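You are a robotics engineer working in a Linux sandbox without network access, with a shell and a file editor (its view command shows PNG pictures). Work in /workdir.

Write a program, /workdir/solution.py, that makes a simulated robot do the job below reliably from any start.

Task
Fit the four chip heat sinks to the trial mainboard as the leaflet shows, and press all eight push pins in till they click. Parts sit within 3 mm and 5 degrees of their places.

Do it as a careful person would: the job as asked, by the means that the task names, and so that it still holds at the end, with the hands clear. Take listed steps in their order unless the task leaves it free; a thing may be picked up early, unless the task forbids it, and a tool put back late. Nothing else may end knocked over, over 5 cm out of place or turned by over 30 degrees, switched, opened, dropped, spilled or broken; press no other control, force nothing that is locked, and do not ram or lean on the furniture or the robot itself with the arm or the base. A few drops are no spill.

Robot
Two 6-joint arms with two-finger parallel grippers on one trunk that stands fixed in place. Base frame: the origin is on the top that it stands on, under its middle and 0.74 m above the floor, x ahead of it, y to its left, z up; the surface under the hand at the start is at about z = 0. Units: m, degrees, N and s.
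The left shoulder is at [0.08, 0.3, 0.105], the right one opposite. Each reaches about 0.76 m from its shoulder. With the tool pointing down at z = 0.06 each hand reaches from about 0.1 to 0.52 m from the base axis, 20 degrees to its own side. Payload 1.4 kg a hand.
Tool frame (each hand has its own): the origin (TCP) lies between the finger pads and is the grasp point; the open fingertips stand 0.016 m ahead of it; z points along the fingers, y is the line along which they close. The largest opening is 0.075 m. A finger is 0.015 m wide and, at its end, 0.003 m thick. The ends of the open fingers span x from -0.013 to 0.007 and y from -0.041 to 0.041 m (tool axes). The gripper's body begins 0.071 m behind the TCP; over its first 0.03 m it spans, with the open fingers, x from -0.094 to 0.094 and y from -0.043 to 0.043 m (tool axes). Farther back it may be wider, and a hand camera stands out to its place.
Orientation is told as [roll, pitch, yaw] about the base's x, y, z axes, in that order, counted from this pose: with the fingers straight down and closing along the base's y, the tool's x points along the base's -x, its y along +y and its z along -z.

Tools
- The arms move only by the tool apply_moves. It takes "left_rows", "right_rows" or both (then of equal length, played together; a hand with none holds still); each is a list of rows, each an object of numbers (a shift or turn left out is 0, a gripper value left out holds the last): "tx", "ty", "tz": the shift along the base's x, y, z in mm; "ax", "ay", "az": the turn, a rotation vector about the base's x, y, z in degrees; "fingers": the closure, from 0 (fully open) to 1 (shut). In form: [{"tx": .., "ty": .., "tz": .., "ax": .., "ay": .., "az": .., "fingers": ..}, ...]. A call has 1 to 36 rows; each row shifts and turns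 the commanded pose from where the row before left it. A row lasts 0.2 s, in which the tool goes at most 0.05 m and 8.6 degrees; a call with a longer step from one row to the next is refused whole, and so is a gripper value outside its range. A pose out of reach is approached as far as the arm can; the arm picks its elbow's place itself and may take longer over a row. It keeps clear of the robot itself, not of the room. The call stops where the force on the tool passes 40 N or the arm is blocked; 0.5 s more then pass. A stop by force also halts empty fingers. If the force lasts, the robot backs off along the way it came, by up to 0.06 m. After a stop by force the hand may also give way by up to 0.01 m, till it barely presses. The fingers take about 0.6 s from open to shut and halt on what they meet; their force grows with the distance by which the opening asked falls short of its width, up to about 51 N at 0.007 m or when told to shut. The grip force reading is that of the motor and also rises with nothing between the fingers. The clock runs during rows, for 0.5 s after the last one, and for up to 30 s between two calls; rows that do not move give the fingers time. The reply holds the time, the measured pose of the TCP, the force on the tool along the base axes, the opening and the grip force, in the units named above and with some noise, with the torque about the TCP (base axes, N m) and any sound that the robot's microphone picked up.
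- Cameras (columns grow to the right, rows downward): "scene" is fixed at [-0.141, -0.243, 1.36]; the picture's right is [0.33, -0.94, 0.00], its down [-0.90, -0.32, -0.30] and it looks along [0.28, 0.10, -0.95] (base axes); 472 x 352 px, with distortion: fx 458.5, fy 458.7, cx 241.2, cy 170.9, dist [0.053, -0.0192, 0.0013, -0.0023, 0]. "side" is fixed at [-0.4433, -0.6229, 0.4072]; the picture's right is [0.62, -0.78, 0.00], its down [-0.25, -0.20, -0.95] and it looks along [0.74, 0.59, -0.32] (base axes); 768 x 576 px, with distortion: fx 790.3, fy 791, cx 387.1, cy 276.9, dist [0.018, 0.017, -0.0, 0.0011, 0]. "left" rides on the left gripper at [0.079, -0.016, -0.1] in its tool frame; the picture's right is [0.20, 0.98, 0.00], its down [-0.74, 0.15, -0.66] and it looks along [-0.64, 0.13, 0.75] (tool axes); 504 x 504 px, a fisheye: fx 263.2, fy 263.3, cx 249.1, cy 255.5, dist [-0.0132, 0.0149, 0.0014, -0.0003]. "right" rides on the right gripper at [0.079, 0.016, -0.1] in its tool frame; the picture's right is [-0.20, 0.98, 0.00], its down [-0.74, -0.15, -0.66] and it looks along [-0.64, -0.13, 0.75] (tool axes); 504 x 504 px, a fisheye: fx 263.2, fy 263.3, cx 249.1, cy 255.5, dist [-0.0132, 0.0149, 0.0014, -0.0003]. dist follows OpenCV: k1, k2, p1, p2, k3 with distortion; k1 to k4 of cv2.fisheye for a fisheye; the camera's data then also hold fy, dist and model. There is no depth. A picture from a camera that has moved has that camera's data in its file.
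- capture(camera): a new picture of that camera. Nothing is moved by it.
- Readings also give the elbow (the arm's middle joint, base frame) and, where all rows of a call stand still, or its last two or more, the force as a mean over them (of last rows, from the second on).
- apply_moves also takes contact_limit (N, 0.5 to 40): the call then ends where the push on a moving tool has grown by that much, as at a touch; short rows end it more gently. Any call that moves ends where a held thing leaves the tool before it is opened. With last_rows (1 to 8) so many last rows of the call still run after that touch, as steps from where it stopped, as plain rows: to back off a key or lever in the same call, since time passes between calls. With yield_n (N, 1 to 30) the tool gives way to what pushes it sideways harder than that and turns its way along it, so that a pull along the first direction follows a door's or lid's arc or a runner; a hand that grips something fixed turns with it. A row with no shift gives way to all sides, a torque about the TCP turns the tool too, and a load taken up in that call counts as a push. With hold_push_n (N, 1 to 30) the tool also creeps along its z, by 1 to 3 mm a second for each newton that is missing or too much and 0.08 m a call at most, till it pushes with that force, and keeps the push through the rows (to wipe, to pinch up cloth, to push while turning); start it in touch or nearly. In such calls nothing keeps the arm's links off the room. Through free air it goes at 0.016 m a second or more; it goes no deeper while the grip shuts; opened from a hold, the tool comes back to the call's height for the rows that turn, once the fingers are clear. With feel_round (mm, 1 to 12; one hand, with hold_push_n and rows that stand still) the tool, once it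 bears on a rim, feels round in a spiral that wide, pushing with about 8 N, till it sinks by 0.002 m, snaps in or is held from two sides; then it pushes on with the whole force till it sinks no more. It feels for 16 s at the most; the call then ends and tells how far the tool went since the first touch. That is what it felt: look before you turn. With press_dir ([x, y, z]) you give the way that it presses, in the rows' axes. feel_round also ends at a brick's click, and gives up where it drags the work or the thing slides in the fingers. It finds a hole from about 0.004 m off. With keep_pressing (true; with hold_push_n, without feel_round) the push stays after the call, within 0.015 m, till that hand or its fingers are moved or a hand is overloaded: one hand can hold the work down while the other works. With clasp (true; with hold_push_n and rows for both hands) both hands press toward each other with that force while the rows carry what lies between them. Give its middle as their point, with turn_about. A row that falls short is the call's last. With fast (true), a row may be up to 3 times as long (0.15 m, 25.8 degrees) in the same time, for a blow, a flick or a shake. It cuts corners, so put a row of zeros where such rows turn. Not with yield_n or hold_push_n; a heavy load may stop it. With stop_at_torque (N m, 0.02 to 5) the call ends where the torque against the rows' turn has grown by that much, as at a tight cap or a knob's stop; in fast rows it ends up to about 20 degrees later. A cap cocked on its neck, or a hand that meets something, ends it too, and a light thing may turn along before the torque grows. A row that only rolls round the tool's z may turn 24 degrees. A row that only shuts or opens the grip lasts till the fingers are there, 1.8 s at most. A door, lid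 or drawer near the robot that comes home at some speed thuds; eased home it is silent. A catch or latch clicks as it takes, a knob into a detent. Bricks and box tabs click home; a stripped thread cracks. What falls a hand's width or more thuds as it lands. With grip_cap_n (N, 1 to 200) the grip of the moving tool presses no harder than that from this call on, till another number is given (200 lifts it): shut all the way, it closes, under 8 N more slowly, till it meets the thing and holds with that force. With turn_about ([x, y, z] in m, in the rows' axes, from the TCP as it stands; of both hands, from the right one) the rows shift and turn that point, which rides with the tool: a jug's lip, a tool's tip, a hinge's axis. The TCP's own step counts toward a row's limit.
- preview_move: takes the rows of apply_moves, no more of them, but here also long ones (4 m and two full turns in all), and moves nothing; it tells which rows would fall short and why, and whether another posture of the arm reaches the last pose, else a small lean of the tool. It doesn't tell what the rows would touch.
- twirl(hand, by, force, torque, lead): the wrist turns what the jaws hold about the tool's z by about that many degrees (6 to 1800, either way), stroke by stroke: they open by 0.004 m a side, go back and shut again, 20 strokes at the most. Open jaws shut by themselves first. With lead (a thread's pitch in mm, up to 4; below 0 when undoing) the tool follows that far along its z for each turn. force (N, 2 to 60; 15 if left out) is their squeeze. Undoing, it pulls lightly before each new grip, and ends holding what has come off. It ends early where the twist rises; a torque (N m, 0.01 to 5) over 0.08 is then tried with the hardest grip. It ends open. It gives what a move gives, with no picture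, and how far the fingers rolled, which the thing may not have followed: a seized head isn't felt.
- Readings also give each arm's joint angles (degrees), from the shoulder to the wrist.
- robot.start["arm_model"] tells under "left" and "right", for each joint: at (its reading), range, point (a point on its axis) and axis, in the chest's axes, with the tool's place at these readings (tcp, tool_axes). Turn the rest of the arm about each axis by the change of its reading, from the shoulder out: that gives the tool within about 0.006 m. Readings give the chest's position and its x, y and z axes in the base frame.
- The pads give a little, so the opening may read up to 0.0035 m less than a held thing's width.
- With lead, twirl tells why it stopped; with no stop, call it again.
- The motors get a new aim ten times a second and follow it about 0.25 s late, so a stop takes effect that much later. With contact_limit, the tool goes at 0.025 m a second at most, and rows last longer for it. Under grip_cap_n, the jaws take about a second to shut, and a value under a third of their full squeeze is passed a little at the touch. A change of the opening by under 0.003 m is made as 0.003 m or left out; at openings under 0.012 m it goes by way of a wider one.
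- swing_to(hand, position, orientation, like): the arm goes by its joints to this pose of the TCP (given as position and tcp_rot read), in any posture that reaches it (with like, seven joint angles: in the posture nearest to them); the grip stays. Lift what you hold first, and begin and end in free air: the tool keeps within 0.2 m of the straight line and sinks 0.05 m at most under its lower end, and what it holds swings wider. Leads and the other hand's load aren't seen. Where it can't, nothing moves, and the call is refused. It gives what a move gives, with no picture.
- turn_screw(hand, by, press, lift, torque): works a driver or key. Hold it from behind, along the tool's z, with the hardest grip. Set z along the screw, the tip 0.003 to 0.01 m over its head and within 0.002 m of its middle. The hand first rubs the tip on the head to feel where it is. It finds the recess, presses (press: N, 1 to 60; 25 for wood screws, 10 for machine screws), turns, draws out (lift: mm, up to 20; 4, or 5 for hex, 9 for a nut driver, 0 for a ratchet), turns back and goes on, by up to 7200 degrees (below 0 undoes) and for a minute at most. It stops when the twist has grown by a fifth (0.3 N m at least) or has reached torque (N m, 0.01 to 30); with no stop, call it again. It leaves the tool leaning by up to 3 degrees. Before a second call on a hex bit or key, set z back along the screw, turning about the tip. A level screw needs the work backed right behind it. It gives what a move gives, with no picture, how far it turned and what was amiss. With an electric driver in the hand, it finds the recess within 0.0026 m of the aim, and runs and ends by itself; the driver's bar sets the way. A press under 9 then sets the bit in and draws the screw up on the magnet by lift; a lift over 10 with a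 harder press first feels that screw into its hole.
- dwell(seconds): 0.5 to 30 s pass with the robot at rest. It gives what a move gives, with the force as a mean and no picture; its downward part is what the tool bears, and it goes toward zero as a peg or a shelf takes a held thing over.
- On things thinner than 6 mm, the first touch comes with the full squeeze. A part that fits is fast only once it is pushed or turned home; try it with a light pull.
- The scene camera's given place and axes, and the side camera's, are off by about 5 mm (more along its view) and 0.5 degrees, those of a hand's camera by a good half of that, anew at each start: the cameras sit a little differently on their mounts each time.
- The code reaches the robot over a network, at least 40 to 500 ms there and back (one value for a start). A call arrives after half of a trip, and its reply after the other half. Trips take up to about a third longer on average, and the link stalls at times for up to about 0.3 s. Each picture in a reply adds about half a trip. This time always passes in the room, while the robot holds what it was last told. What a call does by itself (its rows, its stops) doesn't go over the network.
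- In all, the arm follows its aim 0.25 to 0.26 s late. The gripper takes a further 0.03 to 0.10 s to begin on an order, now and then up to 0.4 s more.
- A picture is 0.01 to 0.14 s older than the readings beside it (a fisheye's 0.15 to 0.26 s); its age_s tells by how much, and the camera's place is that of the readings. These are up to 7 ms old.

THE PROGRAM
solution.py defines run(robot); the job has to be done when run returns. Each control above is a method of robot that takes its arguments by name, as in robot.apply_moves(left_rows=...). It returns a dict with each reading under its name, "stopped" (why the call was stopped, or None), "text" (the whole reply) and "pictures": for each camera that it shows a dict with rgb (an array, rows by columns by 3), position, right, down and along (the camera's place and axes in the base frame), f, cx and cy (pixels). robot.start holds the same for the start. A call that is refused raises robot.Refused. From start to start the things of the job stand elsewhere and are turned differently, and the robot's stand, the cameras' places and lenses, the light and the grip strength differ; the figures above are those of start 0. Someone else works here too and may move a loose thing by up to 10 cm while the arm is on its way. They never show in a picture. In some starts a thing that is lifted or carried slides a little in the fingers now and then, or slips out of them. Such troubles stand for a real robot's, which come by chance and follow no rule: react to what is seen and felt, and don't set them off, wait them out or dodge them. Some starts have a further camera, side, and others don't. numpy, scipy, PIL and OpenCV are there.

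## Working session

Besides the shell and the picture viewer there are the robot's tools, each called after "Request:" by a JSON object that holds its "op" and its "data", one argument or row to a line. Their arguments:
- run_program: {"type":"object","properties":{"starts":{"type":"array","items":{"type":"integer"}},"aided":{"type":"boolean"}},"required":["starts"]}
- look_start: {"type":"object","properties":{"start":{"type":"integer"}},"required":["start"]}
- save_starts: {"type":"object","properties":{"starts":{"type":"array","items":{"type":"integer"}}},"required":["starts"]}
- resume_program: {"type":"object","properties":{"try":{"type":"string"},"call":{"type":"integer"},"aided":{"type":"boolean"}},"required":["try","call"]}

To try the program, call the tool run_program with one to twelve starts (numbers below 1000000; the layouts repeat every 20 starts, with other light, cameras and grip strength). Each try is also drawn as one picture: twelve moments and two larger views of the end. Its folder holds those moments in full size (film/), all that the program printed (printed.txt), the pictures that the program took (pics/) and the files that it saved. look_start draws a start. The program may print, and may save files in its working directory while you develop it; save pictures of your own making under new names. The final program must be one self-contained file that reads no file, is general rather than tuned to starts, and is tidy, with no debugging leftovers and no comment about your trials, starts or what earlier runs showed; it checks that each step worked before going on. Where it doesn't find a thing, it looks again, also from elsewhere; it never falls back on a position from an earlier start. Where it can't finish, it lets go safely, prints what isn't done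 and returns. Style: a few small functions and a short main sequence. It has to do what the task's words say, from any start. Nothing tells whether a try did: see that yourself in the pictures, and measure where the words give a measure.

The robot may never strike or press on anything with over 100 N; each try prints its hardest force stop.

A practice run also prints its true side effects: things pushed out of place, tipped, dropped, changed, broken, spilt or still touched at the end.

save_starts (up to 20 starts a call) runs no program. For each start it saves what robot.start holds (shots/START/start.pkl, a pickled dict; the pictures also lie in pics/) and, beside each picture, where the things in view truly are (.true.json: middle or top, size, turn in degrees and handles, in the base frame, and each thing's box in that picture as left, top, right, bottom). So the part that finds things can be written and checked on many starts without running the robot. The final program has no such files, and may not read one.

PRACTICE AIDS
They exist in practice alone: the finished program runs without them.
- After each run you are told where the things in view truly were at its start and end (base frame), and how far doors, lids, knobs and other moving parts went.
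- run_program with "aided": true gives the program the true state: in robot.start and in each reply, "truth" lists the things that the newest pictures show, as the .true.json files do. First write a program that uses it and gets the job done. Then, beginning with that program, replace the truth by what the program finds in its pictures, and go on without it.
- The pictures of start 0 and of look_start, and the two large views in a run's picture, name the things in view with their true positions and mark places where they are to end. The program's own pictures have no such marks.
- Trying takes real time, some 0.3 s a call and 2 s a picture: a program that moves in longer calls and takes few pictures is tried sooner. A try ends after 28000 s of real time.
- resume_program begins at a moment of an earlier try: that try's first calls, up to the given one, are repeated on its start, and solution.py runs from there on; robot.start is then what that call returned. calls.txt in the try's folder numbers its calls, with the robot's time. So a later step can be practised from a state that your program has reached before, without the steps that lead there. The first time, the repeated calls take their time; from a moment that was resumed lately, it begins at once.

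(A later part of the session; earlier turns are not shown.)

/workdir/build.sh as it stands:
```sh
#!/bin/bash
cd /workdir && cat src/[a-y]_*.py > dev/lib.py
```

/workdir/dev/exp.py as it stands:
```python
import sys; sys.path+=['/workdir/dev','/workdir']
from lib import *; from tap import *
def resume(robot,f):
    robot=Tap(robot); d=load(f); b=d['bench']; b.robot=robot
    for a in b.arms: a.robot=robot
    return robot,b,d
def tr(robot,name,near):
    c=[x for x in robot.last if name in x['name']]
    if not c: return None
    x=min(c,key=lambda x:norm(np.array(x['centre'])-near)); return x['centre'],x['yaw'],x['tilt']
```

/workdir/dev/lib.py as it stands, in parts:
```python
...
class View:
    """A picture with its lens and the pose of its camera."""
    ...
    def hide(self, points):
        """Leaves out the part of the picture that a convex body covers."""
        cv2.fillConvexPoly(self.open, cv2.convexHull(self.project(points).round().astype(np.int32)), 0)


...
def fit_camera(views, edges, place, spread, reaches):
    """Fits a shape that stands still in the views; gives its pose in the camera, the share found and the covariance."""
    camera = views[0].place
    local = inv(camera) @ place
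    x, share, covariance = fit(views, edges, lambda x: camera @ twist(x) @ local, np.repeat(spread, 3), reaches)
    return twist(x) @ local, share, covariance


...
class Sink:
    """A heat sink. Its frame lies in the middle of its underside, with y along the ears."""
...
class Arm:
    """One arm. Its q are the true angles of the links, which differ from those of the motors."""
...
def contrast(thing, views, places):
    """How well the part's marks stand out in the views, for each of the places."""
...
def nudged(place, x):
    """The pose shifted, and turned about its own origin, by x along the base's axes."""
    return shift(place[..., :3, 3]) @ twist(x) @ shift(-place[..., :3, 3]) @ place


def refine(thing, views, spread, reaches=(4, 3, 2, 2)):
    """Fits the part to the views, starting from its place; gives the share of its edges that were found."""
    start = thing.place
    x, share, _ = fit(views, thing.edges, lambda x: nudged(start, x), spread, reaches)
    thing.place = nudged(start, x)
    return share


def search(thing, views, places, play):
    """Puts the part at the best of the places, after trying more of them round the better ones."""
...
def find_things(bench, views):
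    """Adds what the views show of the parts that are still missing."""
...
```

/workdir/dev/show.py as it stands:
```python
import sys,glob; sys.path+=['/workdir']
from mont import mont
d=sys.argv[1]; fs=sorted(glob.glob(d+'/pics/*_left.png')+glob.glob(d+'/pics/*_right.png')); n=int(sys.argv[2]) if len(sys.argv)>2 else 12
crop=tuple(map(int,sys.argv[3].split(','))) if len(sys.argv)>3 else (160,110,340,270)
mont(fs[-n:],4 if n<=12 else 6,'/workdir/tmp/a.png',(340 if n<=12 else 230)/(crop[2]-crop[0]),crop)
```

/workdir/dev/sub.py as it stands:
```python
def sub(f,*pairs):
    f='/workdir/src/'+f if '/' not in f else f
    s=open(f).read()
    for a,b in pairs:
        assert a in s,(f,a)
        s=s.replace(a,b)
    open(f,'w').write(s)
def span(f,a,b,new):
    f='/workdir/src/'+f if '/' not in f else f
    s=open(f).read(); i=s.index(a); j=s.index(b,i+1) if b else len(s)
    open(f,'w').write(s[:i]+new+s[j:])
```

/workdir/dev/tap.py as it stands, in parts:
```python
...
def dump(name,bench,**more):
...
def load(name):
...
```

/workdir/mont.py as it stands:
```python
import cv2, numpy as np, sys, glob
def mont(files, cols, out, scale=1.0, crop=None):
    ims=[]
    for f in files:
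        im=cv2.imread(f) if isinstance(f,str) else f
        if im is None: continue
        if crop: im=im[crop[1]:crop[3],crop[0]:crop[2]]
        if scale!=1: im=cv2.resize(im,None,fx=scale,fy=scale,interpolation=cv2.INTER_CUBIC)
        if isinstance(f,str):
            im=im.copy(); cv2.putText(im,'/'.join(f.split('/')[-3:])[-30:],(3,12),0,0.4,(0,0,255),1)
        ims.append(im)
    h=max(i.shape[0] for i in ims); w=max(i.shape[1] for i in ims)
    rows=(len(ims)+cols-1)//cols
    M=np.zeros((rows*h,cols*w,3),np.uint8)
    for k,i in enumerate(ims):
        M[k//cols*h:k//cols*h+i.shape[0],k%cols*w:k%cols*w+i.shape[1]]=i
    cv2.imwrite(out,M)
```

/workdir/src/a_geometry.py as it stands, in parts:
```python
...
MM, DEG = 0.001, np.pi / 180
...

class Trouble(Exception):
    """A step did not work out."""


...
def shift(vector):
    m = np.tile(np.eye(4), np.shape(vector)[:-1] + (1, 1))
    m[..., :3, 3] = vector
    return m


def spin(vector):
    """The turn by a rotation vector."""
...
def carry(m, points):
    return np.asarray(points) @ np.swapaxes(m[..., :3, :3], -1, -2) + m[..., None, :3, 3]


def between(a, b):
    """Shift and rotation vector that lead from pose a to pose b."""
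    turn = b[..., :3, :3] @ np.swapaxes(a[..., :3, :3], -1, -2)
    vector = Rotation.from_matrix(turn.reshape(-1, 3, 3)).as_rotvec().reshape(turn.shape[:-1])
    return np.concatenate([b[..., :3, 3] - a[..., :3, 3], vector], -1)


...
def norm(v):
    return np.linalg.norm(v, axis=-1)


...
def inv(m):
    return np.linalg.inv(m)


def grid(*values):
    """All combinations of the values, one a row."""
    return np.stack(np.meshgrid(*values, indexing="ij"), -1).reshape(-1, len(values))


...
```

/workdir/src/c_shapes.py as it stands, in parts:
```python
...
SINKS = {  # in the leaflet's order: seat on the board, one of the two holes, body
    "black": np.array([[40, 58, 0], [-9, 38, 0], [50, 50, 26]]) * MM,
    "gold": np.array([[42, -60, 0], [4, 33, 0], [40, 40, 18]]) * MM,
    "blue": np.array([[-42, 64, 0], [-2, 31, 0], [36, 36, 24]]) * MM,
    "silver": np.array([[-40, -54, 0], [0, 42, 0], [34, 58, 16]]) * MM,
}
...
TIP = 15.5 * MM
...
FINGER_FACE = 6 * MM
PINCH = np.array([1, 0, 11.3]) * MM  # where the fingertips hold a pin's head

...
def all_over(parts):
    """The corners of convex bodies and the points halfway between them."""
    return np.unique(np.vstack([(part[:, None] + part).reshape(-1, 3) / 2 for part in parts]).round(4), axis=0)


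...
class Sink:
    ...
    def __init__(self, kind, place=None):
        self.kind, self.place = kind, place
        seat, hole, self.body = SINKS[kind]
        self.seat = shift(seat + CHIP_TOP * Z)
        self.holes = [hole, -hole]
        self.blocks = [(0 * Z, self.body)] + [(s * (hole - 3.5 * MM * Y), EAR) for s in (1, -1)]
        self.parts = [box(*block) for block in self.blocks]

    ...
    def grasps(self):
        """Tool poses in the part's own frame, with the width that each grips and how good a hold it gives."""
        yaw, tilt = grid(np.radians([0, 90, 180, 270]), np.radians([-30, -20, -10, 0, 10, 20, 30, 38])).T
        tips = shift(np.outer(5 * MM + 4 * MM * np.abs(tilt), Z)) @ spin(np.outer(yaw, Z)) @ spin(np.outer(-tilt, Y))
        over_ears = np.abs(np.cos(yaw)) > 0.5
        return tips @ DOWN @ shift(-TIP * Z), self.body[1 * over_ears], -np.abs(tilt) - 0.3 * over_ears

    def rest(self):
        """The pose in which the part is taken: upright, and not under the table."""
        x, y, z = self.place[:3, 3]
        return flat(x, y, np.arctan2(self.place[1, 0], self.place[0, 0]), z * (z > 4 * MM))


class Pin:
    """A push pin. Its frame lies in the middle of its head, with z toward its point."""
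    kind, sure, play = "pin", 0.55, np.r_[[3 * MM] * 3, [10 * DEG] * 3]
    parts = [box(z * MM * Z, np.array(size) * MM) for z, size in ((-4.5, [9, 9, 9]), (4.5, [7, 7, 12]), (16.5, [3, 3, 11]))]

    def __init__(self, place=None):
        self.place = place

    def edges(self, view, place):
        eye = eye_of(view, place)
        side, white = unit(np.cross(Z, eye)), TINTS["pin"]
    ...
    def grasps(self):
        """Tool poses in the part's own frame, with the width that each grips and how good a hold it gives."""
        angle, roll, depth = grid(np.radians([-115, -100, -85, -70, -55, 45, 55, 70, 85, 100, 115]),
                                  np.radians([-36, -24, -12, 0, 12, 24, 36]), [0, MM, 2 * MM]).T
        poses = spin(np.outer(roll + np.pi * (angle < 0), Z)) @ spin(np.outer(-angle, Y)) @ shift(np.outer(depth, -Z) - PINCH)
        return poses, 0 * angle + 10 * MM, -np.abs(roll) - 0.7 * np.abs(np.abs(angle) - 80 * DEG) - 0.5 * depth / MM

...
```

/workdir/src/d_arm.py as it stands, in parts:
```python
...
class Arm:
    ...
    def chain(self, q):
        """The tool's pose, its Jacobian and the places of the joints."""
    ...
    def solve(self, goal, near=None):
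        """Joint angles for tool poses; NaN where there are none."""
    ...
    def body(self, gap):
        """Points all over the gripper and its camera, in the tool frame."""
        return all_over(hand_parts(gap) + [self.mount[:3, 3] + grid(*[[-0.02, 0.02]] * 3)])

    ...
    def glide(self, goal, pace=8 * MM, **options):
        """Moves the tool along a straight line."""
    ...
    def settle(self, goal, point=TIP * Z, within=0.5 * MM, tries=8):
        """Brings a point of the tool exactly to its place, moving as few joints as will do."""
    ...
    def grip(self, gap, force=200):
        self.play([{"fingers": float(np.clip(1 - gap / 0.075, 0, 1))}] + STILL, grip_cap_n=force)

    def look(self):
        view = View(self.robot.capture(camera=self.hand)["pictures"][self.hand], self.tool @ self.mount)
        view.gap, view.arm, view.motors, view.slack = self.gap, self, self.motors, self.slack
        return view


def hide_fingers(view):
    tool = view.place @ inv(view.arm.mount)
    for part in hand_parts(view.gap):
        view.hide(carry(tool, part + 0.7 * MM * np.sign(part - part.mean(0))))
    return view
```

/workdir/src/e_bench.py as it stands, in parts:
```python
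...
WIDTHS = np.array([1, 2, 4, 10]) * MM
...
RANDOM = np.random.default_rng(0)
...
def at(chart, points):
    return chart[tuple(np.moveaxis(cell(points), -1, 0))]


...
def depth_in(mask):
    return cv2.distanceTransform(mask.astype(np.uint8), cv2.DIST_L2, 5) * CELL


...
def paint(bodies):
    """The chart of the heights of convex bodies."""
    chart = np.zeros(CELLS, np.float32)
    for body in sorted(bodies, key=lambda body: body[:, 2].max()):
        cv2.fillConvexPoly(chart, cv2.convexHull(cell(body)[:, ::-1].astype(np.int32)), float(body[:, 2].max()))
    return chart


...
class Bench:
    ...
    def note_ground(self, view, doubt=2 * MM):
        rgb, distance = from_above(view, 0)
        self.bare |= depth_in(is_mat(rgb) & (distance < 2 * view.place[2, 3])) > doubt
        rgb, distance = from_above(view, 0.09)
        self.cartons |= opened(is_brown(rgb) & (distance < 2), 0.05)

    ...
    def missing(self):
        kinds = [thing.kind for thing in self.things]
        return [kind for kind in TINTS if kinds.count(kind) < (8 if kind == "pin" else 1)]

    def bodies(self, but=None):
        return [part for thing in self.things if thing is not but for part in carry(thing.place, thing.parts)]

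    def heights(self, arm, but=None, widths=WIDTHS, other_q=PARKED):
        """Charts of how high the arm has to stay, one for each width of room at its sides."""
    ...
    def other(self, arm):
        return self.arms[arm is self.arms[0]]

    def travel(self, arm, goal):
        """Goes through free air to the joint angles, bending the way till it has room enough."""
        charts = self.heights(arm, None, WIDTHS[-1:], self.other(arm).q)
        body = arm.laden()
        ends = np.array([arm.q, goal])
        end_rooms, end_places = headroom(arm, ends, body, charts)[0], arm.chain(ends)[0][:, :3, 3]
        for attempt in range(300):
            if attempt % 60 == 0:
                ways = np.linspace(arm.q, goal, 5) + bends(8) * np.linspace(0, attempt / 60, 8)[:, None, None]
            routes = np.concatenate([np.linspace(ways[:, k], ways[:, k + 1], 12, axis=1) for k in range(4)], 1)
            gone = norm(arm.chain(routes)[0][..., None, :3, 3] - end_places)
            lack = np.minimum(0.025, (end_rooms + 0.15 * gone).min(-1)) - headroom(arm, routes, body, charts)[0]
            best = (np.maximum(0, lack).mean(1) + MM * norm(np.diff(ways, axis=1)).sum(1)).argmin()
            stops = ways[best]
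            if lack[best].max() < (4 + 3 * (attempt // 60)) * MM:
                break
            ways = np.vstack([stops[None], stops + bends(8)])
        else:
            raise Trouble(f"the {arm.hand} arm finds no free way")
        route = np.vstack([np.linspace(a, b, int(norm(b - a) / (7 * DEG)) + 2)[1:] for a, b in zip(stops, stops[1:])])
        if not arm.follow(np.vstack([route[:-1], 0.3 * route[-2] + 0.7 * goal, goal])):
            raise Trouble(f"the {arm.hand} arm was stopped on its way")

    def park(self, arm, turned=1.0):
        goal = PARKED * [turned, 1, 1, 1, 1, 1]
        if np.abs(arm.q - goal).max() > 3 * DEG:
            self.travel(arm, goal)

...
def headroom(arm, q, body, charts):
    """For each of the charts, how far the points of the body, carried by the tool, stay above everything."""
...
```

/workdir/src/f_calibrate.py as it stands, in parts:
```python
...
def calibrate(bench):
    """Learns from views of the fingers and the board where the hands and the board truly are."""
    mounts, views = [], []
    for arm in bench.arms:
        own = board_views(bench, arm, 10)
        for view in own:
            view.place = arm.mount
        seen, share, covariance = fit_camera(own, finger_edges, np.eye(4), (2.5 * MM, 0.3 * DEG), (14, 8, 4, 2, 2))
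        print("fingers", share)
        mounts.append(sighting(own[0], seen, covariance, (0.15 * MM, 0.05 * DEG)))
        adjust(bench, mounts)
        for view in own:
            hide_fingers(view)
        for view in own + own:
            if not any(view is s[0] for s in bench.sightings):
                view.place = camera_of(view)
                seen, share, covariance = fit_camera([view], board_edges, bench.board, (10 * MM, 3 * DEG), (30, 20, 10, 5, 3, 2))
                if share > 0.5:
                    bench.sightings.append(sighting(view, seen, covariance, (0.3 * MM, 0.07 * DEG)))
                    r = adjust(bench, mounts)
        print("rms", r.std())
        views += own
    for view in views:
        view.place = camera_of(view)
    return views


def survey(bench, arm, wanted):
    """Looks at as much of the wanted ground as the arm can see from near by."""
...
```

View /workdir/tmp/a.png

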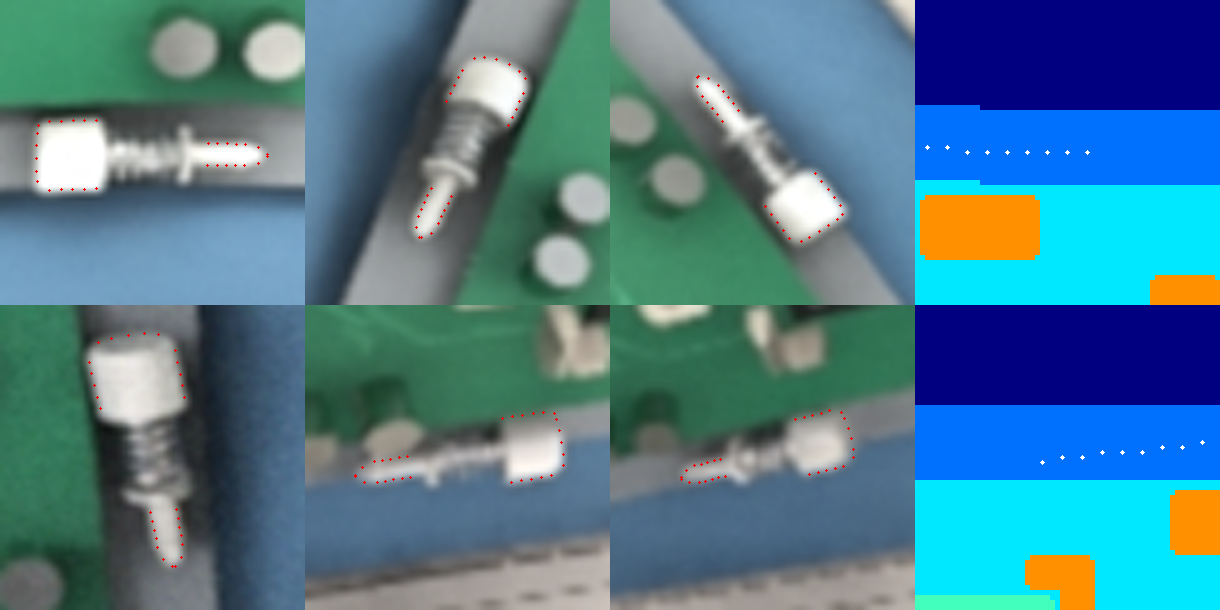

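```bash
cd /workdir && cat > tmp/e.py <<'E'
import sys; sys.path.insert(0,'dev')
from sub import *
sub('c_shapes.py',
('''with the width that each grips and how good a hold it gives."""
        yaw, tilt = grid(np.radians([0, 90, 180, 270]), np.radians([-30, -20, -10, 0, 10, 20, 30, 38])).T''','''with the opening for each and a mark for its hold."""
        yaw, tilt, spare = grid(np.radians([0, 90, 180, 270]), np.radians([-30, -20, -10, 0, 10, 20, 30, 38]), [7, 14]).T'''),
('self.body[1 * over_ears], -np.abs(tilt) - 0.3 * over_ears','self.body[1 * over_ears] + spare * MM, -np.abs(tilt) - 0.3 * over_ears - 0.8 * (spare < 9)'),
('''with the width that each grips and how good a hold it gives."""
        angle, roll, depth = grid(np.radians([-115, -100, -85, -70, -55, 45, 55, 70, 85, 100, 115]),
                                  np.radians([-36, -24, -12, 0, 12, 24, 36]), [0, MM, 2 * MM]).T''','''with the opening for each and a mark for its hold."""
        angle, roll, depth, gap = grid(np.radians([-115, -100, -85, -70, -55, 45, 55, 70, 85, 100, 115]),
                                       np.radians([-36, -24, -12, 0, 12, 24, 36]), [0, 1.2, 2.4], [15, 20]).T'''),
('''shift(np.outer(depth, -Z) - PINCH)
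        return poses, 0 * angle + 10 * MM, -np.abs(roll) - 0.7 * np.abs(np.abs(angle) - 80 * DEG) - 0.5 * depth / MM''','''shift(np.outer(depth, -MM * Z) - PINCH)
        return poses, gap * MM, -np.abs(roll) - 0.7 * np.abs(np.abs(angle) - 80 * DEG) - 0.4 * depth - 0.6 * (gap < 18)'''),
("        self.holes = [hole, -hole]\n","        self.holes, self.widths = [hole, -hole], self.body[:2]\n"),
('''    kind, sure, play = "pin", 0.55, np.r_[[3 * MM] * 3, [10 * DEG] * 3]''','''    kind, sure, play, widths = "pin", 0.55, np.r_[[3 * MM] * 3, [10 * DEG] * 3], np.array([10 * MM])'''),
("PINCH = np.array([1, 0, 11.3])","PINCH = np.array([-0.5, 0, 11.3])"))
sub('e_bench.py',("        charts = self.heights(arm, None, WIDTHS[-1:], self.other(arm).q)\n","        charts = {width: np.maximum(chart, 0.026) for width, chart in self.heights(arm, None, WIDTHS[-1:], self.other(arm).q).items()}\n"))
E
python tmp/e.py
cat > src/h_handle.py <<'E'
# ---------------------------------------------------------------- planning grasps

NO, GOOD = -99.0, 2.7  # marks: cannot be done, and leaves room to spare


def approach(arm, poses, body, charts, lift):
    """Postures at least that far above the tool poses, and marks for the room on the way straight down."""
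    q, marks = arm.solve(poses), np.full(len(poses), NO)
    can = arm.margin(q) > DEG
    if can.any():
        room, margin = headroom(arm, q[can], body, charts), arm.margin(q[can])
        lifts = np.maximum(np.clip(0.016 - room[-1], 0.03, 0.12), np.broadcast_to(lift, len(poses))[can])
        q[can] = arm.solve(shift(np.outer(lifts, Z)) @ poses[can], q[can])
        free = (room[0] > -5 * MM) & (headroom(arm, q[can], body, charts)[-1] > 0.01)
        marks[can] = np.where(free, [1, 1, 0.7, 0.4] @ np.clip(1.5 + room / MM, 0, 1) + np.minimum(0, room[0] / MM + 1.5)
                              + 6 * np.minimum(margin, arm.margin(q[can])).clip(0, 0.1), NO)
    return q, marks


def lift_for(thing, places, charts):
    """How far the part has to rise from each place to be clear of all round it."""
    points = carry(places, all_over(thing.parts))
    return (at(charts[WIDTHS[-1]], points) - points[..., 2]).max(-1) + 0.014


class Planner:
    """Weighs ways to take and move one part."""

    def __init__(self, bench, thing):
        self.arms, self.thing = bench.arms, thing
        self.charts = {arm: bench.heights(arm, thing) for arm in bench.arms}

    def holds(self, arm, place):
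        """For each of the part's grasps at that place, the posture above it and a mark."""
        grasps, gaps, marks = self.thing.grasps()
        above, charts = np.zeros((len(grasps), 6)), self.charts[arm]
        for gap in np.unique(gaps) if norm(place[:3, 3] - arm.pivots[0]) < 0.7 else []:
            same = gaps == gap
            above[same], room = approach(arm, place @ grasps[same], arm.body(gap), charts, lift_for(self.thing, place, charts))
            marks[same] += room - NO
        return above, marks + NO

    def best(self, start, goals=None, arms=None):
        """The mark, arm, grasp, posture above it and goal of the best way from the start to one of the goals."""
        ways = []
        for arm in arms or self.arms:
            above, first = self.holds(arm, start)
            for goal in goals if goals and first.max() > NO / 2 else [None]:
                second = first if goal is None else self.holds(arm, goal)[1]
                marks = 0.9 * np.minimum(first, second) + 0.1 * np.maximum(first, second)
                k = marks.argmax()
                ways.append((marks[k], arm, k, above[k], goal))
        return max(ways, key=lambda way: way[0])


def free_spots(bench, thing):
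    """Places on the bare table with room for the part, those that both arms reach easily first."""
    room = depth_in(bench.bare & (np.maximum(bench.relief, paint(bench.bodies())) == 0))
    spots = grid(np.arange(0.1, 0.45, 0.035), np.arange(-0.42, 0.43, 0.035), [0])
    spots = spots[at(room, spots) > norm(np.vstack(thing.parts)[:, :2]).max() + 0.025 * (1 + (thing.kind == "pin")) - 0.012]
    far = np.max([norm(spots - arm.pivots[0]) for arm in bench.arms], 0)
    return spots[np.argsort(np.maximum(far, 0.38) - 0.3 * at(room, spots).clip(0, 0.08))]


# ---------------------------------------------------------------- handling

def spot_again(thing, view):
    """Fits a part near where it is thought to be, and tells how sure the fit is."""
    play = thing.play * [1, 1, 0.2, 0.3, 0.3, 1]
    search(thing, [view], nudged(thing.place, RANDOM.normal(0, play * [1, 1, 1, 1, 1, 0.5], (1500, 6))), play)
    return refine(thing, [view], thing.play * [1, 1, 0.3, 0.2, 0.2, 1]) * contrast(thing, [view], thing.place[None])[0]


def board_in(bench, view, held=None):
    """Where the board lies for the arm in the posture in which it took the view."""
    for thing in bench.things:
        for part in carry(thing.place, thing.parts):
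            view.hide(part)
    for part in carry(view.arm.tool @ held.held, held.parts) if held else []:
        view.hide(part)
    seen, share, _ = fit_camera([view], board_edges, bench.board, (3 * MM, 0.5 * DEG), (10, 5, 3, 2))
    LOG("board", share, between(bench.board, view.place @ seen) / np.repeat([MM, DEG], 3))
    if share < 0.35:
        raise Trouble("the board is not seen well")
    return view.place @ seen


def come_down(arm, goal, clear):
    """Lines the tool up that far above the pose, and then lowers it gently."""
    over = shift(clear * Z) @ goal
    arm.glide(over)
    ok = arm.settle(over)
    done = arm.glide(goal, 3 * MM, contact_limit=25)
    LOG("down", ok, done, between(goal @ shift(TIP * Z), arm.tool @ shift(TIP * Z)) / np.repeat([MM, DEG], 3), arm.reply[arm.hand + "_force"])
    return done


def go_up(arm, above):
    """Lifts the tool straight up to the height of that posture."""
    arm.glide(shift((arm.chain(above)[0] - arm.tool)[2, 3] * Z) @ arm.tool)


def check_hold(arm):
    if not (np.abs(arm.gap + 1.5 * MM - arm.load.widths) < 3 * MM).any():
        raise Trouble(f"the {arm.hand} hand does not hold the {arm.load.kind} part")


def pick(bench, thing, arm, k, above):
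    grasp, gap, _ = (column[k] for column in thing.grasps())
    bench.park(bench.other(arm))
    arm.grip(gap)
    bench.travel(arm, above)
    bench.things.remove(thing)
    before = thing.place
    merit = spot_again(thing, hide_fingers(arm.look()))
    LOG("pick", thing.kind, arm.hand, k, merit, between(before, thing.place) / np.repeat([MM, DEG], 3))
    if merit < 0.5 * thing.sure:
        raise Trouble(f"the {thing.kind} part is no longer where it was")
    come_down(arm, thing.rest() @ grasp, 8 * MM)
    arm.grip(0)
    arm.load, thing.held = thing, inv(arm.tool) @ thing.rest()
    thing.held[1, 3] = 0
    go_up(arm, above)
    LOG("held", arm.gap, thing.held[:3, 3] / MM)
    check_hold(arm)


def let_go(bench, arm, above):
    thing, arm.load = arm.load, None
    thing.place = arm.tool @ thing.held
    bench.things.append(thing)
    arm.grip(arm.gap + 9 * MM)
    go_up(arm, above)


def places_for(bench, arm, places):
    """For each of the places of the held part, the posture above it and a mark."""
    charts = bench.heights(arm)
    return approach(arm, places @ inv(arm.load.held), arm.body(arm.gap + 9 * MM), charts, lift_for(arm.load, places, charts))


def set_down(bench, arm, worth=lambda place: GOOD):
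    """Lays the held part on the table, at a free place that is of much worth."""
    thing = arm.load
    spots = free_spots(bench, thing)[:60]
    places = (shift(spots)[:, None] @ spin(np.outer(np.arange(0, 360, 30) * DEG, Z))).reshape(-1, 4, 4) @ thing.lying(arm.tool)
    above, marks = places_for(bench, arm, places)
    order = np.argsort(np.arange(len(places)) // 12 * 0.1 + RANDOM.random(len(places)) - marks.clip(max=GOOD))[:20]
    best = (NO / 2, None)
    for k in order[marks[order] > NO / 2]:
        best = max(best, (min(marks[k], max(worth(places[k]), -10 - 10 * abs(places[k, 1, 3]))), k))
        if best[0] >= GOOD:
            break
    if best[1] is None:
        raise Trouble(f"there is no place to lay the {thing.kind} part down")
    k = best[1]
    LOG("set down", best, places[k, :3, 3])
    bench.travel(arm, above[k])
    check_hold(arm)
    come_down(arm, shift(-0.5 * MM * Z) @ places[k] @ inv(thing.held), 6 * MM)
    let_go(bench, arm, above[k])


def seat_sink(bench, arm, goal):
    """Lowers the held sink between its guides."""
    sink = arm.load
    above, marks = places_for(bench, arm, goal[None])
    if marks[0] < NO / 2:
        raise Trouble(f"the {arm.hand} arm cannot reach the {sink.kind} sink's seat")
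    bench.travel(arm, above[0])
    check_hold(arm)
    view = hide_fingers(arm.look())
    sink.place = arm.tool @ sink.held
    before = sink.held
    merit = spot_again(sink, view)
    sink.held = inv(arm.tool) @ sink.place
    LOG("in hand", merit, between(before, sink.held) / np.repeat([MM, DEG], 3))
    goal = board_in(bench, view, sink) @ inv(bench.board) @ goal
    come_down(arm, shift(-MM * Z) @ goal @ inv(sink.held), 12 * MM)
    let_go(bench, arm, above[0])
    view = hide_fingers(arm.look())
    merit = spot_again(sink, view)
    sink.place = bench.board @ inv(board_in(bench, view)) @ sink.place
    LOG("seated", merit, between(bench.board @ sink.seat, sink.place) / np.repeat([MM, DEG], 3))
E
cat > tmp/e.py <<'E'
import sys; sys.path.insert(0,'dev')
from sub import *
sub('c_shapes.py',('''    def rest(self):
        """The pose in which the part is taken: upright''','''    def lying(self, tool):
        """The pose in which the held part is laid on the table, but for its place and heading."""
        return np.eye(4)

    def rest(self):
        """The pose in which the part is taken: upright'''),
('''    def rest(self):
        """The pose in which the part is taken: with its x''','''    def lying(self, tool):
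        """The pose in which the held part is laid on the table, but for its place and heading."""
        x, y, _ = self.held[2, :3]
        return shift(5.2 * MM * Z) @ spin(95 * DEG * Y) @ spin(-np.arctan2(y, x) * Z)

    def rest(self):
        """The pose in which the part is taken: with its x'''))
sub('h_handle.py',('thing.lying(arm.tool)','thing.lying()'))
sub('c_shapes.py',('lying(self, tool)','lying(self)'))
sub('a_geometry.py',('class Trouble(Exception):','''def LOG(*a):
    print(*[round(float(x), 3) if isinstance(x, (float, np.floating)) else x for x in a], file=open("log.txt", "a"))


class Trouble(Exception):'''))
sub('f_calibrate.py',('print("fingers"','LOG("fingers"'),('print("rms"','LOG("rms"'))
E
python tmp/e.py; ./build.sh
cat > solution.py <<'E'
import sys; sys.path.insert(0,'/workdir/dev')
from exp import *
def run(robot):
    robot,b,d=resume(robot,'/workdir/runs/018_start0/survey.pkl')
    for a in b.arms: a.load=None
    for kind in SINKS:
        for attempt in range(3):
            t=[x for x in b.things if x.kind==kind][0]
            seats=[b.board@t.seat,b.board@t.seat@spin(np.pi*Z)]
            m,a,k,above,goal=Planner(b,t).best(t.rest(),seats); LOG('plan',kind,m)
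            try:
                pick(b,t,a,k,above); seat_sink(b,a,goal); LOG('true',tr(robot,'sink',goal[:3,3]),goal[:3,3]*1000); break
            except Trouble as e:
                LOG(e); w=t.place[:3,3]+grid(*[np.arange(-0.1,0.11,0.025)]*2,[0]); vs=survey(b,a,w)
                for v in vs: b.note_ground(v)
                find_things(b,vs); LOG(len(vs),b.missing())
    for a in b.arms: b.park(a)
    dump('s1.pkl',b); print(robot.n,time.process_time())
E
```

```text
(no output)
```

Request:
{"op": "resume_program", "data": {
  "try": "018_start0",
  "call": 117,
  "aided": true
}}

```text
start 0: the program crashed; ended at 286 s after 8 calls; force stops 0; side effects: pp large is still touched; picture: runs/024_start0/film.png
truly, at the start (base frame, m): chip heat sink middle [0.396, 0.153, 0.013], turned 8.0 degrees; chip heat sink middle [0.203, 0.183, 0.009], turned -162.0 degrees; chip heat sink middle [0.372, 0.257, 0.012], turned -73.0 degrees; chip heat sink middle [0.184, 0.016, 0.008], turned 129.0 degrees; push pin middle [0.3, -0.411, 0.004], turned 80.0 degrees; push pin middle [0.268, -0.121, 0.011], turned -170.0 degrees; push pin middle [0.173, -0.417, 0.004], turned 114.0 degrees; push pin middle [0.219, -0.079, 0.004], turned -164.0 degrees; push pin middle [0.452, -0.029, 0.011], turned -84.0 degrees; push pin middle [0.479, -0.202, 0.004], turned -40.0 degrees; push pin middle [0.272, -0.221, 0.004], turned -63.0 degrees; push pin middle [0.157, -0.091, 0.004], turned -47.0 degrees; carton middle [0.48, 0.475, 0.045], turned 0.0 degrees; carton middle [0.48, -0.555, 0.045], turned 0.0 degrees; trial mainboard leaflet middle [0.607, 0.068, 0.133], turned -95.0 degrees; carton middle [0.48, 0.705, 0.045], turned 0.0 degrees
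truly, at the end (base frame, m): chip heat sink middle [0.395, 0.153, 0.04], turned 8.0 degrees; chip heat sink middle [0.274, 0.149, 0.009], turned -161.0 degrees; chip heat sink middle [0.372, 0.257, 0.012], turned -73.0 degrees; chip heat sink middle [0.184, 0.016, 0.008], turned 129.0 degrees; push pin middle [0.3, -0.411, 0.004], turned 80.0 degrees; push pin middle [0.268, -0.121, 0.011], turned -170.0 degrees; push pin middle [0.173, -0.417, 0.004], turned 114.0 degrees; push pin middle [0.219, -0.079, 0.004], turned -164.0 degrees; push pin middle [0.452, -0.029, 0.011], turned -84.0 degrees; push pin middle [0.479, -0.202, 0.004], turned -40.0 degrees; push pin middle [0.157, -0.091, 0.004], turned -47.0 degrees; trial mainboard leaflet middle [0.607, 0.068, 0.133], turned -95.0 degrees; carton middle [0.48, 0.475, 0.045], turned 0.0 degrees; carton middle [0.48, -0.555, 0.045], turned 0.0 degrees
Traceback (most recent call last):
  File "solution.py", line 12, in run
    pick(b,t,a,k,above); seat_sink(b,a,goal); LOG('true',tr(robot,'sink',goal[:3,3]),goal[:3,3]*1000); break
    ~~~~^^^^^^^^^^^^^^^
  File "/workdir/dev/lib.py", line 1086, in pick
    check_hold(arm)
    ~~~~~~~~~~^^^^^
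  File "/workdir/dev/lib.py", line 1065, in check_hold
    if not (np.abs(arm.gap + 1.5 * MM - arm.load.widths) < 3 * MM).any():
                                        ^^^^^^^^^^^^^^^
AttributeError: 'Sink' object has no attribute 'widths'
```

```bash
cd /workdir && cat runs/024_start0/log.txt && cat > dev/exp.py <<'E'
import sys; sys.path+=['/workdir/dev','/workdir']
from lib import *; from tap import *
def fresh(b):
    for a in b.arms: a.load=getattr(a,'load',None)
    for t in b.things:
        if t.kind!='pin': t.__dict__.update(Sink(t.kind,t.place).__dict__|{k:v for k,v in t.__dict__.items() if k in ('done',)})
    return b
def resume(robot,f):
    robot=Tap(robot); d=load(f); b=fresh(d['bench']); b.robot=robot
    for a in b.arms: a.robot=robot
    return robot,b,d
def tr(robot,name,near):
    c=[x for x in robot.last if name in x['name']]
    if not c: return None
    x=min(c,key=lambda x:norm(np.array(x['centre'])-near)); return x['centre'],x['yaw'],x['tilt']
E
```

```text
plan black 3.525
pick black left 57 0.649 [ 0.72  0.05 -0.7   0.04  0.07 -0.18]
down True True [-0.6   0.27 -0.26  0.1   0.19  0.02] [-0.3, -1.0, 1.1]
held 0.049 [ 0.58  0.   20.32]
```

Request:
{"op": "resume_program", "data": {
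  "try": "018_start0",
  "call": 117,
  "aided": true
}}

```text
start 0: the program ran to its end; ended at 435 s after 81 calls; force stops 0; side effects: none; picture: runs/025_start0/film.png
truly, at the start (base frame, m): chip heat sink middle [0.396, 0.153, 0.013], turned 8.0 degrees; chip heat sink middle [0.203, 0.183, 0.009], turned -162.0 degrees; chip heat sink middle [0.372, 0.257, 0.012], turned -73.0 degrees; chip heat sink middle [0.184, 0.016, 0.008], turned 129.0 degrees; push pin middle [0.3, -0.411, 0.004], turned 80.0 degrees; push pin middle [0.268, -0.121, 0.011], turned -170.0 degrees; push pin middle [0.173, -0.417, 0.004], turned 114.0 degrees; push pin middle [0.219, -0.079, 0.004], turned -164.0 degrees; push pin middle [0.452, -0.029, 0.011], turned -84.0 degrees; push pin middle [0.479, -0.202, 0.004], turned -40.0 degrees; push pin middle [0.272, -0.221, 0.004], turned -63.0 degrees; push pin middle [0.157, -0.091, 0.004], turned -47.0 degrees; carton middle [0.48, 0.475, 0.045], turned 0.0 degrees; carton middle [0.48, -0.555, 0.045], turned 0.0 degrees; trial mainboard leaflet middle [0.607, 0.068, 0.133], turned -95.0 degrees; carton middle [0.48, 0.705, 0.045], turned 0.0 degrees
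truly, at the end (base frame, m): chip heat sink middle [0.396, 0.009, 0.029], turned -97.0 degrees; chip heat sink middle [0.4, -0.103, 0.026], turned -89.0 degrees; chip heat sink middle [0.318, 0.014, 0.025], turned -90.0 degrees; chip heat sink middle [0.32, -0.104, 0.021], turned 90.0 degrees; push pin middle [0.3, -0.411, 0.004], turned 80.0 degrees; push pin middle [0.268, -0.121, 0.011], turned -170.0 degrees; push pin middle [0.173, -0.417, 0.004], turned 114.0 degrees; push pin middle [0.219, -0.079, 0.004], turned -164.0 degrees; push pin middle [0.479, -0.202, 0.004], turned -40.0 degrees; push pin middle [0.272, -0.221, 0.004], turned -63.0 degrees; push pin middle [0.157, -0.091, 0.004], turned -47.0 degrees; carton middle [0.48, -0.555, 0.045], turned 0.0 degrees; carton middle [0.48, 0.475, 0.045], turned 0.0 degrees; carton middle [0.48, 0.705, 0.045], turned 0.0 degrees; fin pack middle [0.285, 0.925, 0.01], turned -90.0 degrees
81 5.284310935
```

```bash
cd /workdir && cat runs/025_start0/log.txt; grep -v "None \[.*\[\]$" runs/025_start0/tap.txt | grep -v capture | cut -c1-300 | head -20
```

```text
plan black 3.525
pick black left 57 0.636 [ 0.58  0.05 -0.61  0.1   0.21 -0.12]
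down True True [ 0.14 -0.1  -0.13 -0.02 -0.   -0.05] [0.2, 0.1, 0.9]
held 0.049 [ 0.6   0.   20.54]
in hand 0.116 [ 0.39  3.05  0.54 -0.92 -0.04 -4.83]
board 0.909 [ 0.05  0.39  0.07  0.05 -0.01 -0.02]
down False True [-0.66  0.14  4.51 -0.19 -0.14 -0.08] [2.9, -2.4, 1.7]
board 0.919 [-0.06 -0.12  0.44  0.03  0.05 -0.1 ]
seated 0.253 [-1.72  0.56  2.21 -0.08 -0.14 -1.22]
true ([0.396, 0.009, 0.029], -97.0, 6) [397.12   6.97  13.2 ]
plan gold 3.165
pick gold right 57 0.66 [13.09 -4.14  0.32 -0.07  0.01 -1.73]
down True True [-0.2  -0.92 -1.59 -0.32  0.16  0.04] [1.6, 4.2, 0.7]
held 0.039 [ 0.08  0.   19.11]
in hand 0.164 [11.61 -0.85 -1.05  0.32  0.09  1.68]
board 0.94 [ 0.49 -0.55  0.37 -0.19 -0.13  0.01]
down False True [-0.69 -0.37  2.29  0.48 -0.14 -0.25] [-2.3, 1.0, 3.2]
board 0.912 [ 0.47 -0.1   0.37 -0.1  -0.12 -0.03]
seated 0.254 [  -1.16   16.81    1.38    0.47    0.51 -179.68]
true ([0.4, -0.103, 0.026], -89.0, 5) [ 398.77 -111.04   13.2 ]
plan blue 3.04
pick blue left 7 0.499 [ 1.51 -0.66 -0.31  0.06 -0.03 -0.77]
down True True [-0.25 -0.02 -1.1   0.09  0.09  0.09] [0.0, -1.3, 0.1]
held 0.035 [ 0.08  0.   19.08]
in hand 0.29 [ 0.29  0.22 -0.52  0.15  0.2  -0.29]
board 0.921 [0.22 0.32 0.21 0.09 0.01 0.05]
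down True True [-0.19  0.12  1.61  0.07  0.08 -0.12] [0.8, -1.1, 3.0]
board 0.926 [-0.45  0.25  0.29  0.07  0.18  0.06]
seated 0.482 [ 0.2  -0.22  0.51  0.11 -0.03  0.41]
true ([0.318, 0.014, 0.025], -90.0, 0) [315.14  13.22  13.2 ]
plan silver 3.7
pick silver right 23 0.493 [-0.19  1.12 -0.44 -0.04  0.16 -0.19]
down True True [ 0.15 -0.28  0.36  0.03 -0.01 -0.04] [-0.4, 0.8, 1.9]
held 0.033 [-0.36  0.   20.65]
in hand 0.128 [-0.03 -0.02 -0.83  0.04 -0.18  0.01]
board 0.873 [-0.26  0.32 -0.42  0.02  0.17  0.01]
down True True [ 0.3   0.28  1.92  0.05 -0.15 -0.1 ] [-0.2, 0.8, 2.9]
board 0.902 [-0.    0.07  0.7   0.12  0.01 -0.05]
seated 0.373 [-0.13  0.19 -0.1   0.1  -0.01 -0.03]
true ([0.32, -0.104, 0.021], 90.0, 0) [ 316.79 -104.79   13.2 ]
```

```bash
cd /workdir && python dev/show.py runs/025_start0 12 110,60,390,340
```

```text
(no output)
```

View /workdir/tmp/a.png

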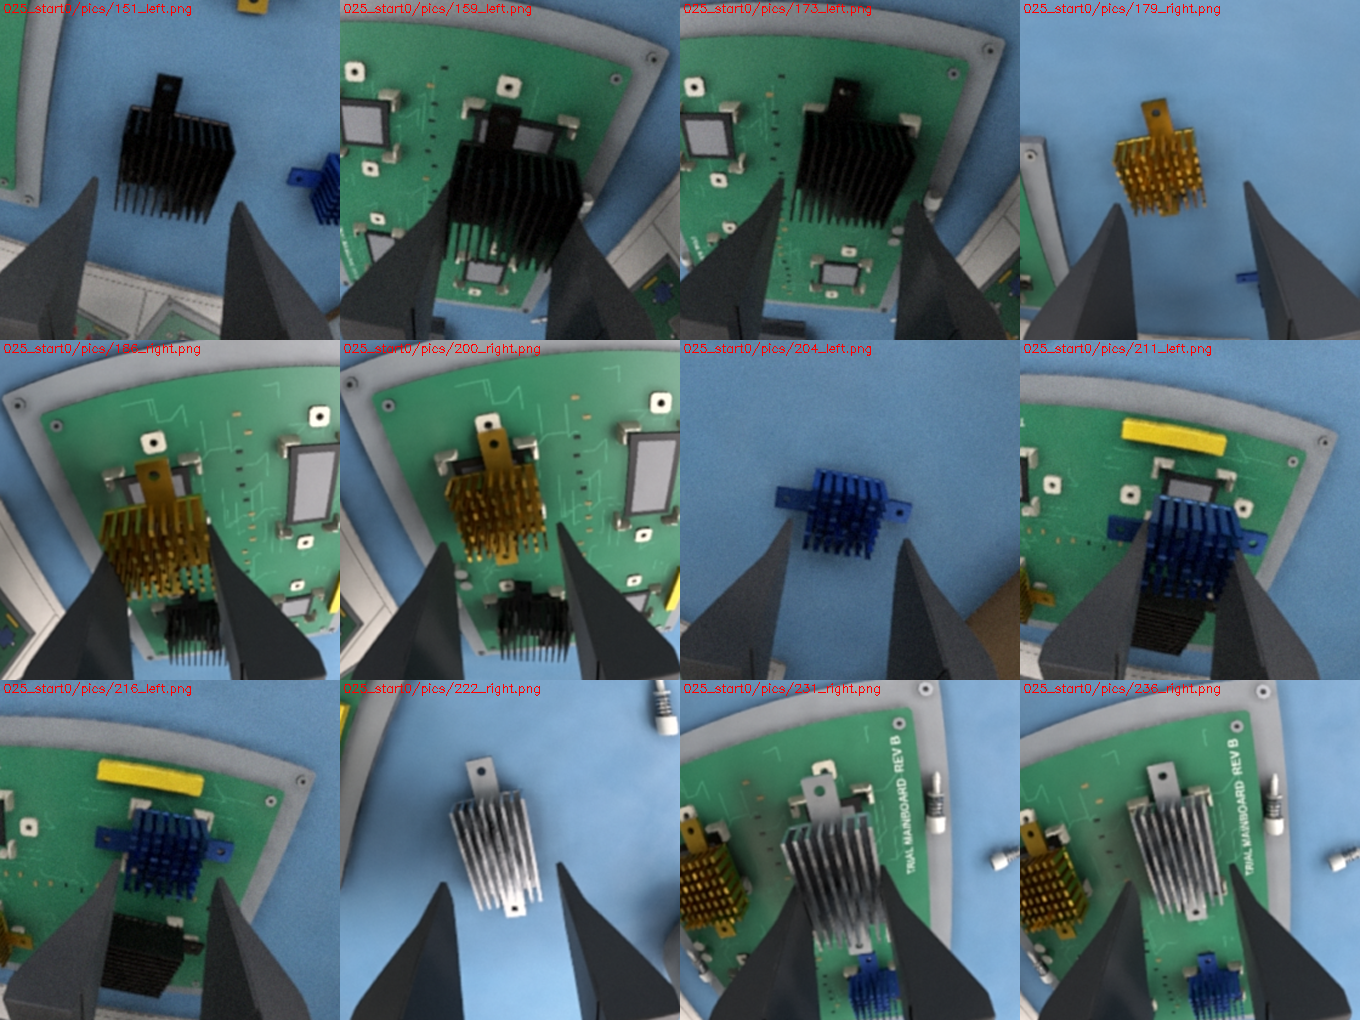

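```bash
cd /workdir && df -h . | tail -1 && du -sh runs && cat >> dev/exp.py <<'E'
import copy, glob, json, lib
REC=[]
def record(b,robot):
    """Notes what was known at each look, so that the views can be made again offline."""
    look=Arm.look
    def noted(arm):
        v=look(arm); f=sys._getframe(1)
        names=[]
        while f and len(names)<3: names.append(f.f_code.co_name); f=f.f_back
        thing=sys._getframe(1).f_locals.get('thing')
        r=dict(n=robot.n,by=names,lens={k:x for k,x in v.lens.items() if k!='rgb'},place=v.place,gap=v.gap,hand=arm.hand,mount=arm.mount,tool=arm.tool,q=arm.q,
               load=copy.copy(arm.load),thing=copy.copy(thing),things=[copy.copy(t) for t in b.things],board=b.board,truth=getattr(robot,'last',None))
        pickle.dump(r,open('rec.pkl','ab')); return v
    Arm.look=noted
class FakeArm: pass
def views_of(run,by=None):
    rs=[]; f=open(run+'/rec.pkl','rb')
    try:
        while True: rs.append(pickle.load(f))
    except EOFError: pass
    fs=sorted(glob.glob(run+'/pics/*_left.png')+glob.glob(run+'/pics/*_right.png'),key=lambda s:int(s.split('/')[-1].split('_')[0]))[-len(rs):]
    for r,name in zip(rs,fs):
        if by and not set(by.split())&set(r['by']): continue
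        assert r['hand'] in name
        v=View(dict(r['lens'],rgb=cv2.imread(name)[...,::-1].copy()),r['place']); v.gap=r['gap']; v.arm=a=FakeArm(); v.r=r; v.name=name
        a.mount,a.tool,a.hand,a.load,a.gap=r['mount'],r['tool'],r['hand'],r['load'],r['gap']
        yield v
E
cat > tmp/e.py <<'E'
import sys; sys.path.insert(0,'dev')
from sub import *
sub('h_handle.py',('''    sink.place = arm.tool @ sink.held
    before = sink.held
    merit = spot_again(sink, view)
    sink.held = inv(arm.tool) @ sink.place
    LOG("in hand", merit, between(before, sink.held) / np.repeat([MM, DEG], 3))
''',''))
E
python tmp/e.py; ./build.sh; sed -i 's/    for a in b.arms: a.load=None/    record(b,robot)/' solution.py
```

```text
/dev/vda        252G  3.2G   78G   4% /
1.7G	runs
```

Request:
{"op": "resume_program", "data": {
  "try": "018_start0",
  "call": 117,
  "aided": true
}}

```text
start 0: the program ran to its end; ended at 444 s after 89 calls; force stops 0; side effects: none; picture: runs/026_start0/film.png
truly, at the start (base frame, m): chip heat sink middle [0.396, 0.153, 0.013], turned 8.0 degrees; chip heat sink middle [0.203, 0.183, 0.009], turned -162.0 degrees; chip heat sink middle [0.372, 0.257, 0.012], turned -73.0 degrees; chip heat sink middle [0.184, 0.016, 0.008], turned 129.0 degrees; push pin middle [0.3, -0.411, 0.004], turned 80.0 degrees; push pin middle [0.268, -0.121, 0.011], turned -170.0 degrees; push pin middle [0.173, -0.417, 0.004], turned 114.0 degrees; push pin middle [0.219, -0.079, 0.004], turned -164.0 degrees; push pin middle [0.452, -0.029, 0.011], turned -84.0 degrees; push pin middle [0.479, -0.202, 0.004], turned -40.0 degrees; push pin middle [0.272, -0.221, 0.004], turned -63.0 degrees; push pin middle [0.157, -0.091, 0.004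], turned -47.0 degrees; carton middle [0.48, 0.475, 0.045], turned 0.0 degrees; carton middle [0.48, -0.555, 0.045], turned 0.0 degrees; trial mainboard leaflet middle [0.607, 0.068, 0.133], turned -95.0 degrees; carton middle [0.48, 0.705, 0.045], turned 0.0 degrees
truly, at the end (base frame, m): chip heat sink middle [0.4, 0.008, 0.026], turned -90.0 degrees; chip heat sink middle [0.402, -0.114, 0.025], turned -90.0 degrees; chip heat sink middle [0.318, 0.014, 0.025], turned -90.0 degrees; chip heat sink middle [0.32, -0.104, 0.021], turned 90.0 degrees; push pin middle [0.3, -0.411, 0.004], turned 80.0 degrees; push pin middle [0.268, -0.121, 0.011], turned -170.0 degrees; push pin middle [0.173, -0.417, 0.004], turned 114.0 degrees; push pin middle [0.219, -0.079, 0.004], turned -164.0 degrees; push pin middle [0.479, -0.202, 0.004], turned -40.0 degrees; push pin middle [0.272, -0.221, 0.004], turned -63.0 degrees; push pin middle [0.157, -0.091, 0.004], turned -47.0 degrees; carton middle [0.48, -0.555, 0.045], turned 0.0 degrees; carton middle [0.48, 0.475, 0.045], turned 0.0 degrees; carton middle [0.48, 0.705, 0.045], turned 0.0 degrees; fin pack middle [0.285, 0.925, 0.01], turned -90.0 degrees
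89 5.922670501
```

```bash
cd /workdir && cat runs/026_start0/log.txt; grep -v "None \[.*\[\]$" runs/026_start0/tap.txt | grep -v capture | cut -c1-300 | head -20; tail -2 runs/026_start0/calls.txt
```

```text
plan black 3.525
pick black left 57 0.664 [ 0.82  0.05 -0.89  0.01 -0.09 -0.26]
down True True [0.74 0.75 0.2  0.18 0.09 0.21] [-0.4, -0.8, 1.9]
held 0.049 [ 1.86  0.   21.06]
board 0.888 [-0.34  0.16  0.04  0.03  0.03 -0.09]
down False True [ 0.11 -0.24  1.23 -0.01  0.08 -0.09] [0.5, -0.7, 3.3]
board 0.914 [ 0.08  0.16  0.02  0.13  0.05 -0.01]
seated 0.238 [-0.97  1.97  0.97 -0.05  0.19 -6.93]
true ([0.4, 0.008, 0.026], -90.0, 0) [397.12   6.97  13.2 ]
plan gold 3.165
pick gold right 57 0.606 [13.2  -4.68 -0.12  0.09 -0.08 -1.71]
down False True [-0.29 -0.48 -2.22 -0.32  0.31 -0.14] [2.6, 7.0, 0.4]
held 0.039 [ 0.01  0.   18.5 ]
board 0.926 [ 0.72 -0.08  0.45 -0.05 -0.15 -0.04]
down True True [-0.29  0.22  3.7   0.24 -0.15  0.13] [1.4, 0.0, 4.6]
board 0.919 [ 0.43 -0.21  0.43 -0.07 -0.03  0.02]
seated 0.513 [   0.33   -1.39    1.01    0.12   -0.03 -179.36]
true ([0.402, -0.114, 0.025], -90.0, 5) [ 398.77 -111.04   13.2 ]
plan blue 3.04
pick blue left 7 0.566 [ 0.9  -0.79  0.35  0.15 -0.04 -0.68]
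down True True [ 0.24 -0.03 -0.25 -0.04  0.01  0.03] [0.2, -0.5, 2.0]
held 0.035 [ 0.05  0.   19.64]
board 0.922 [-0.47  0.53 -0.15  0.1   0.16  0.04]
down True True [ 0.31 -0.71  0.92 -0.12  0.03 -0.13] [0.7, -0.2, 1.7]
board 0.945 [-0.71  0.32  0.21  0.07  0.23  0.02]
seated 0.407 [ 0.34 -0.05  0.41 -0.06 -0.25 -0.12]
true ([0.318, 0.014, 0.025], -90.0, 0) [315.14  13.22  13.2 ]
plan silver 3.7
pick silver right 23 0.486 [-0.18  1.11 -0.56  0.21  0.16 -0.15]
down True True [ 0.14 -0.16  0.43  0.03 -0.08 -0.14] [-0.1, -0.5, 1.3]
held 0.033 [-0.34  0.   20.92]
board 0.946 [-0.25 -0.16 -0.31 -0.03  0.01  0.01]
down True True [ 0.23  0.63  1.09  0.18 -0.1  -0.1 ] [0.6, 0.3, 3.2]
board 0.816 [ 0.19 -0.12  0.37 -0.05 -0.   -0.06]
seated 0.384 [-0.13  0.3   0.22  0.2  -0.28 -0.02]
true ([0.32, -0.104, 0.021], 90.0, 0) [ 316.79 -104.79   13.2 ]
205 437.8 s capture
206 443.6 s apply_moves
```

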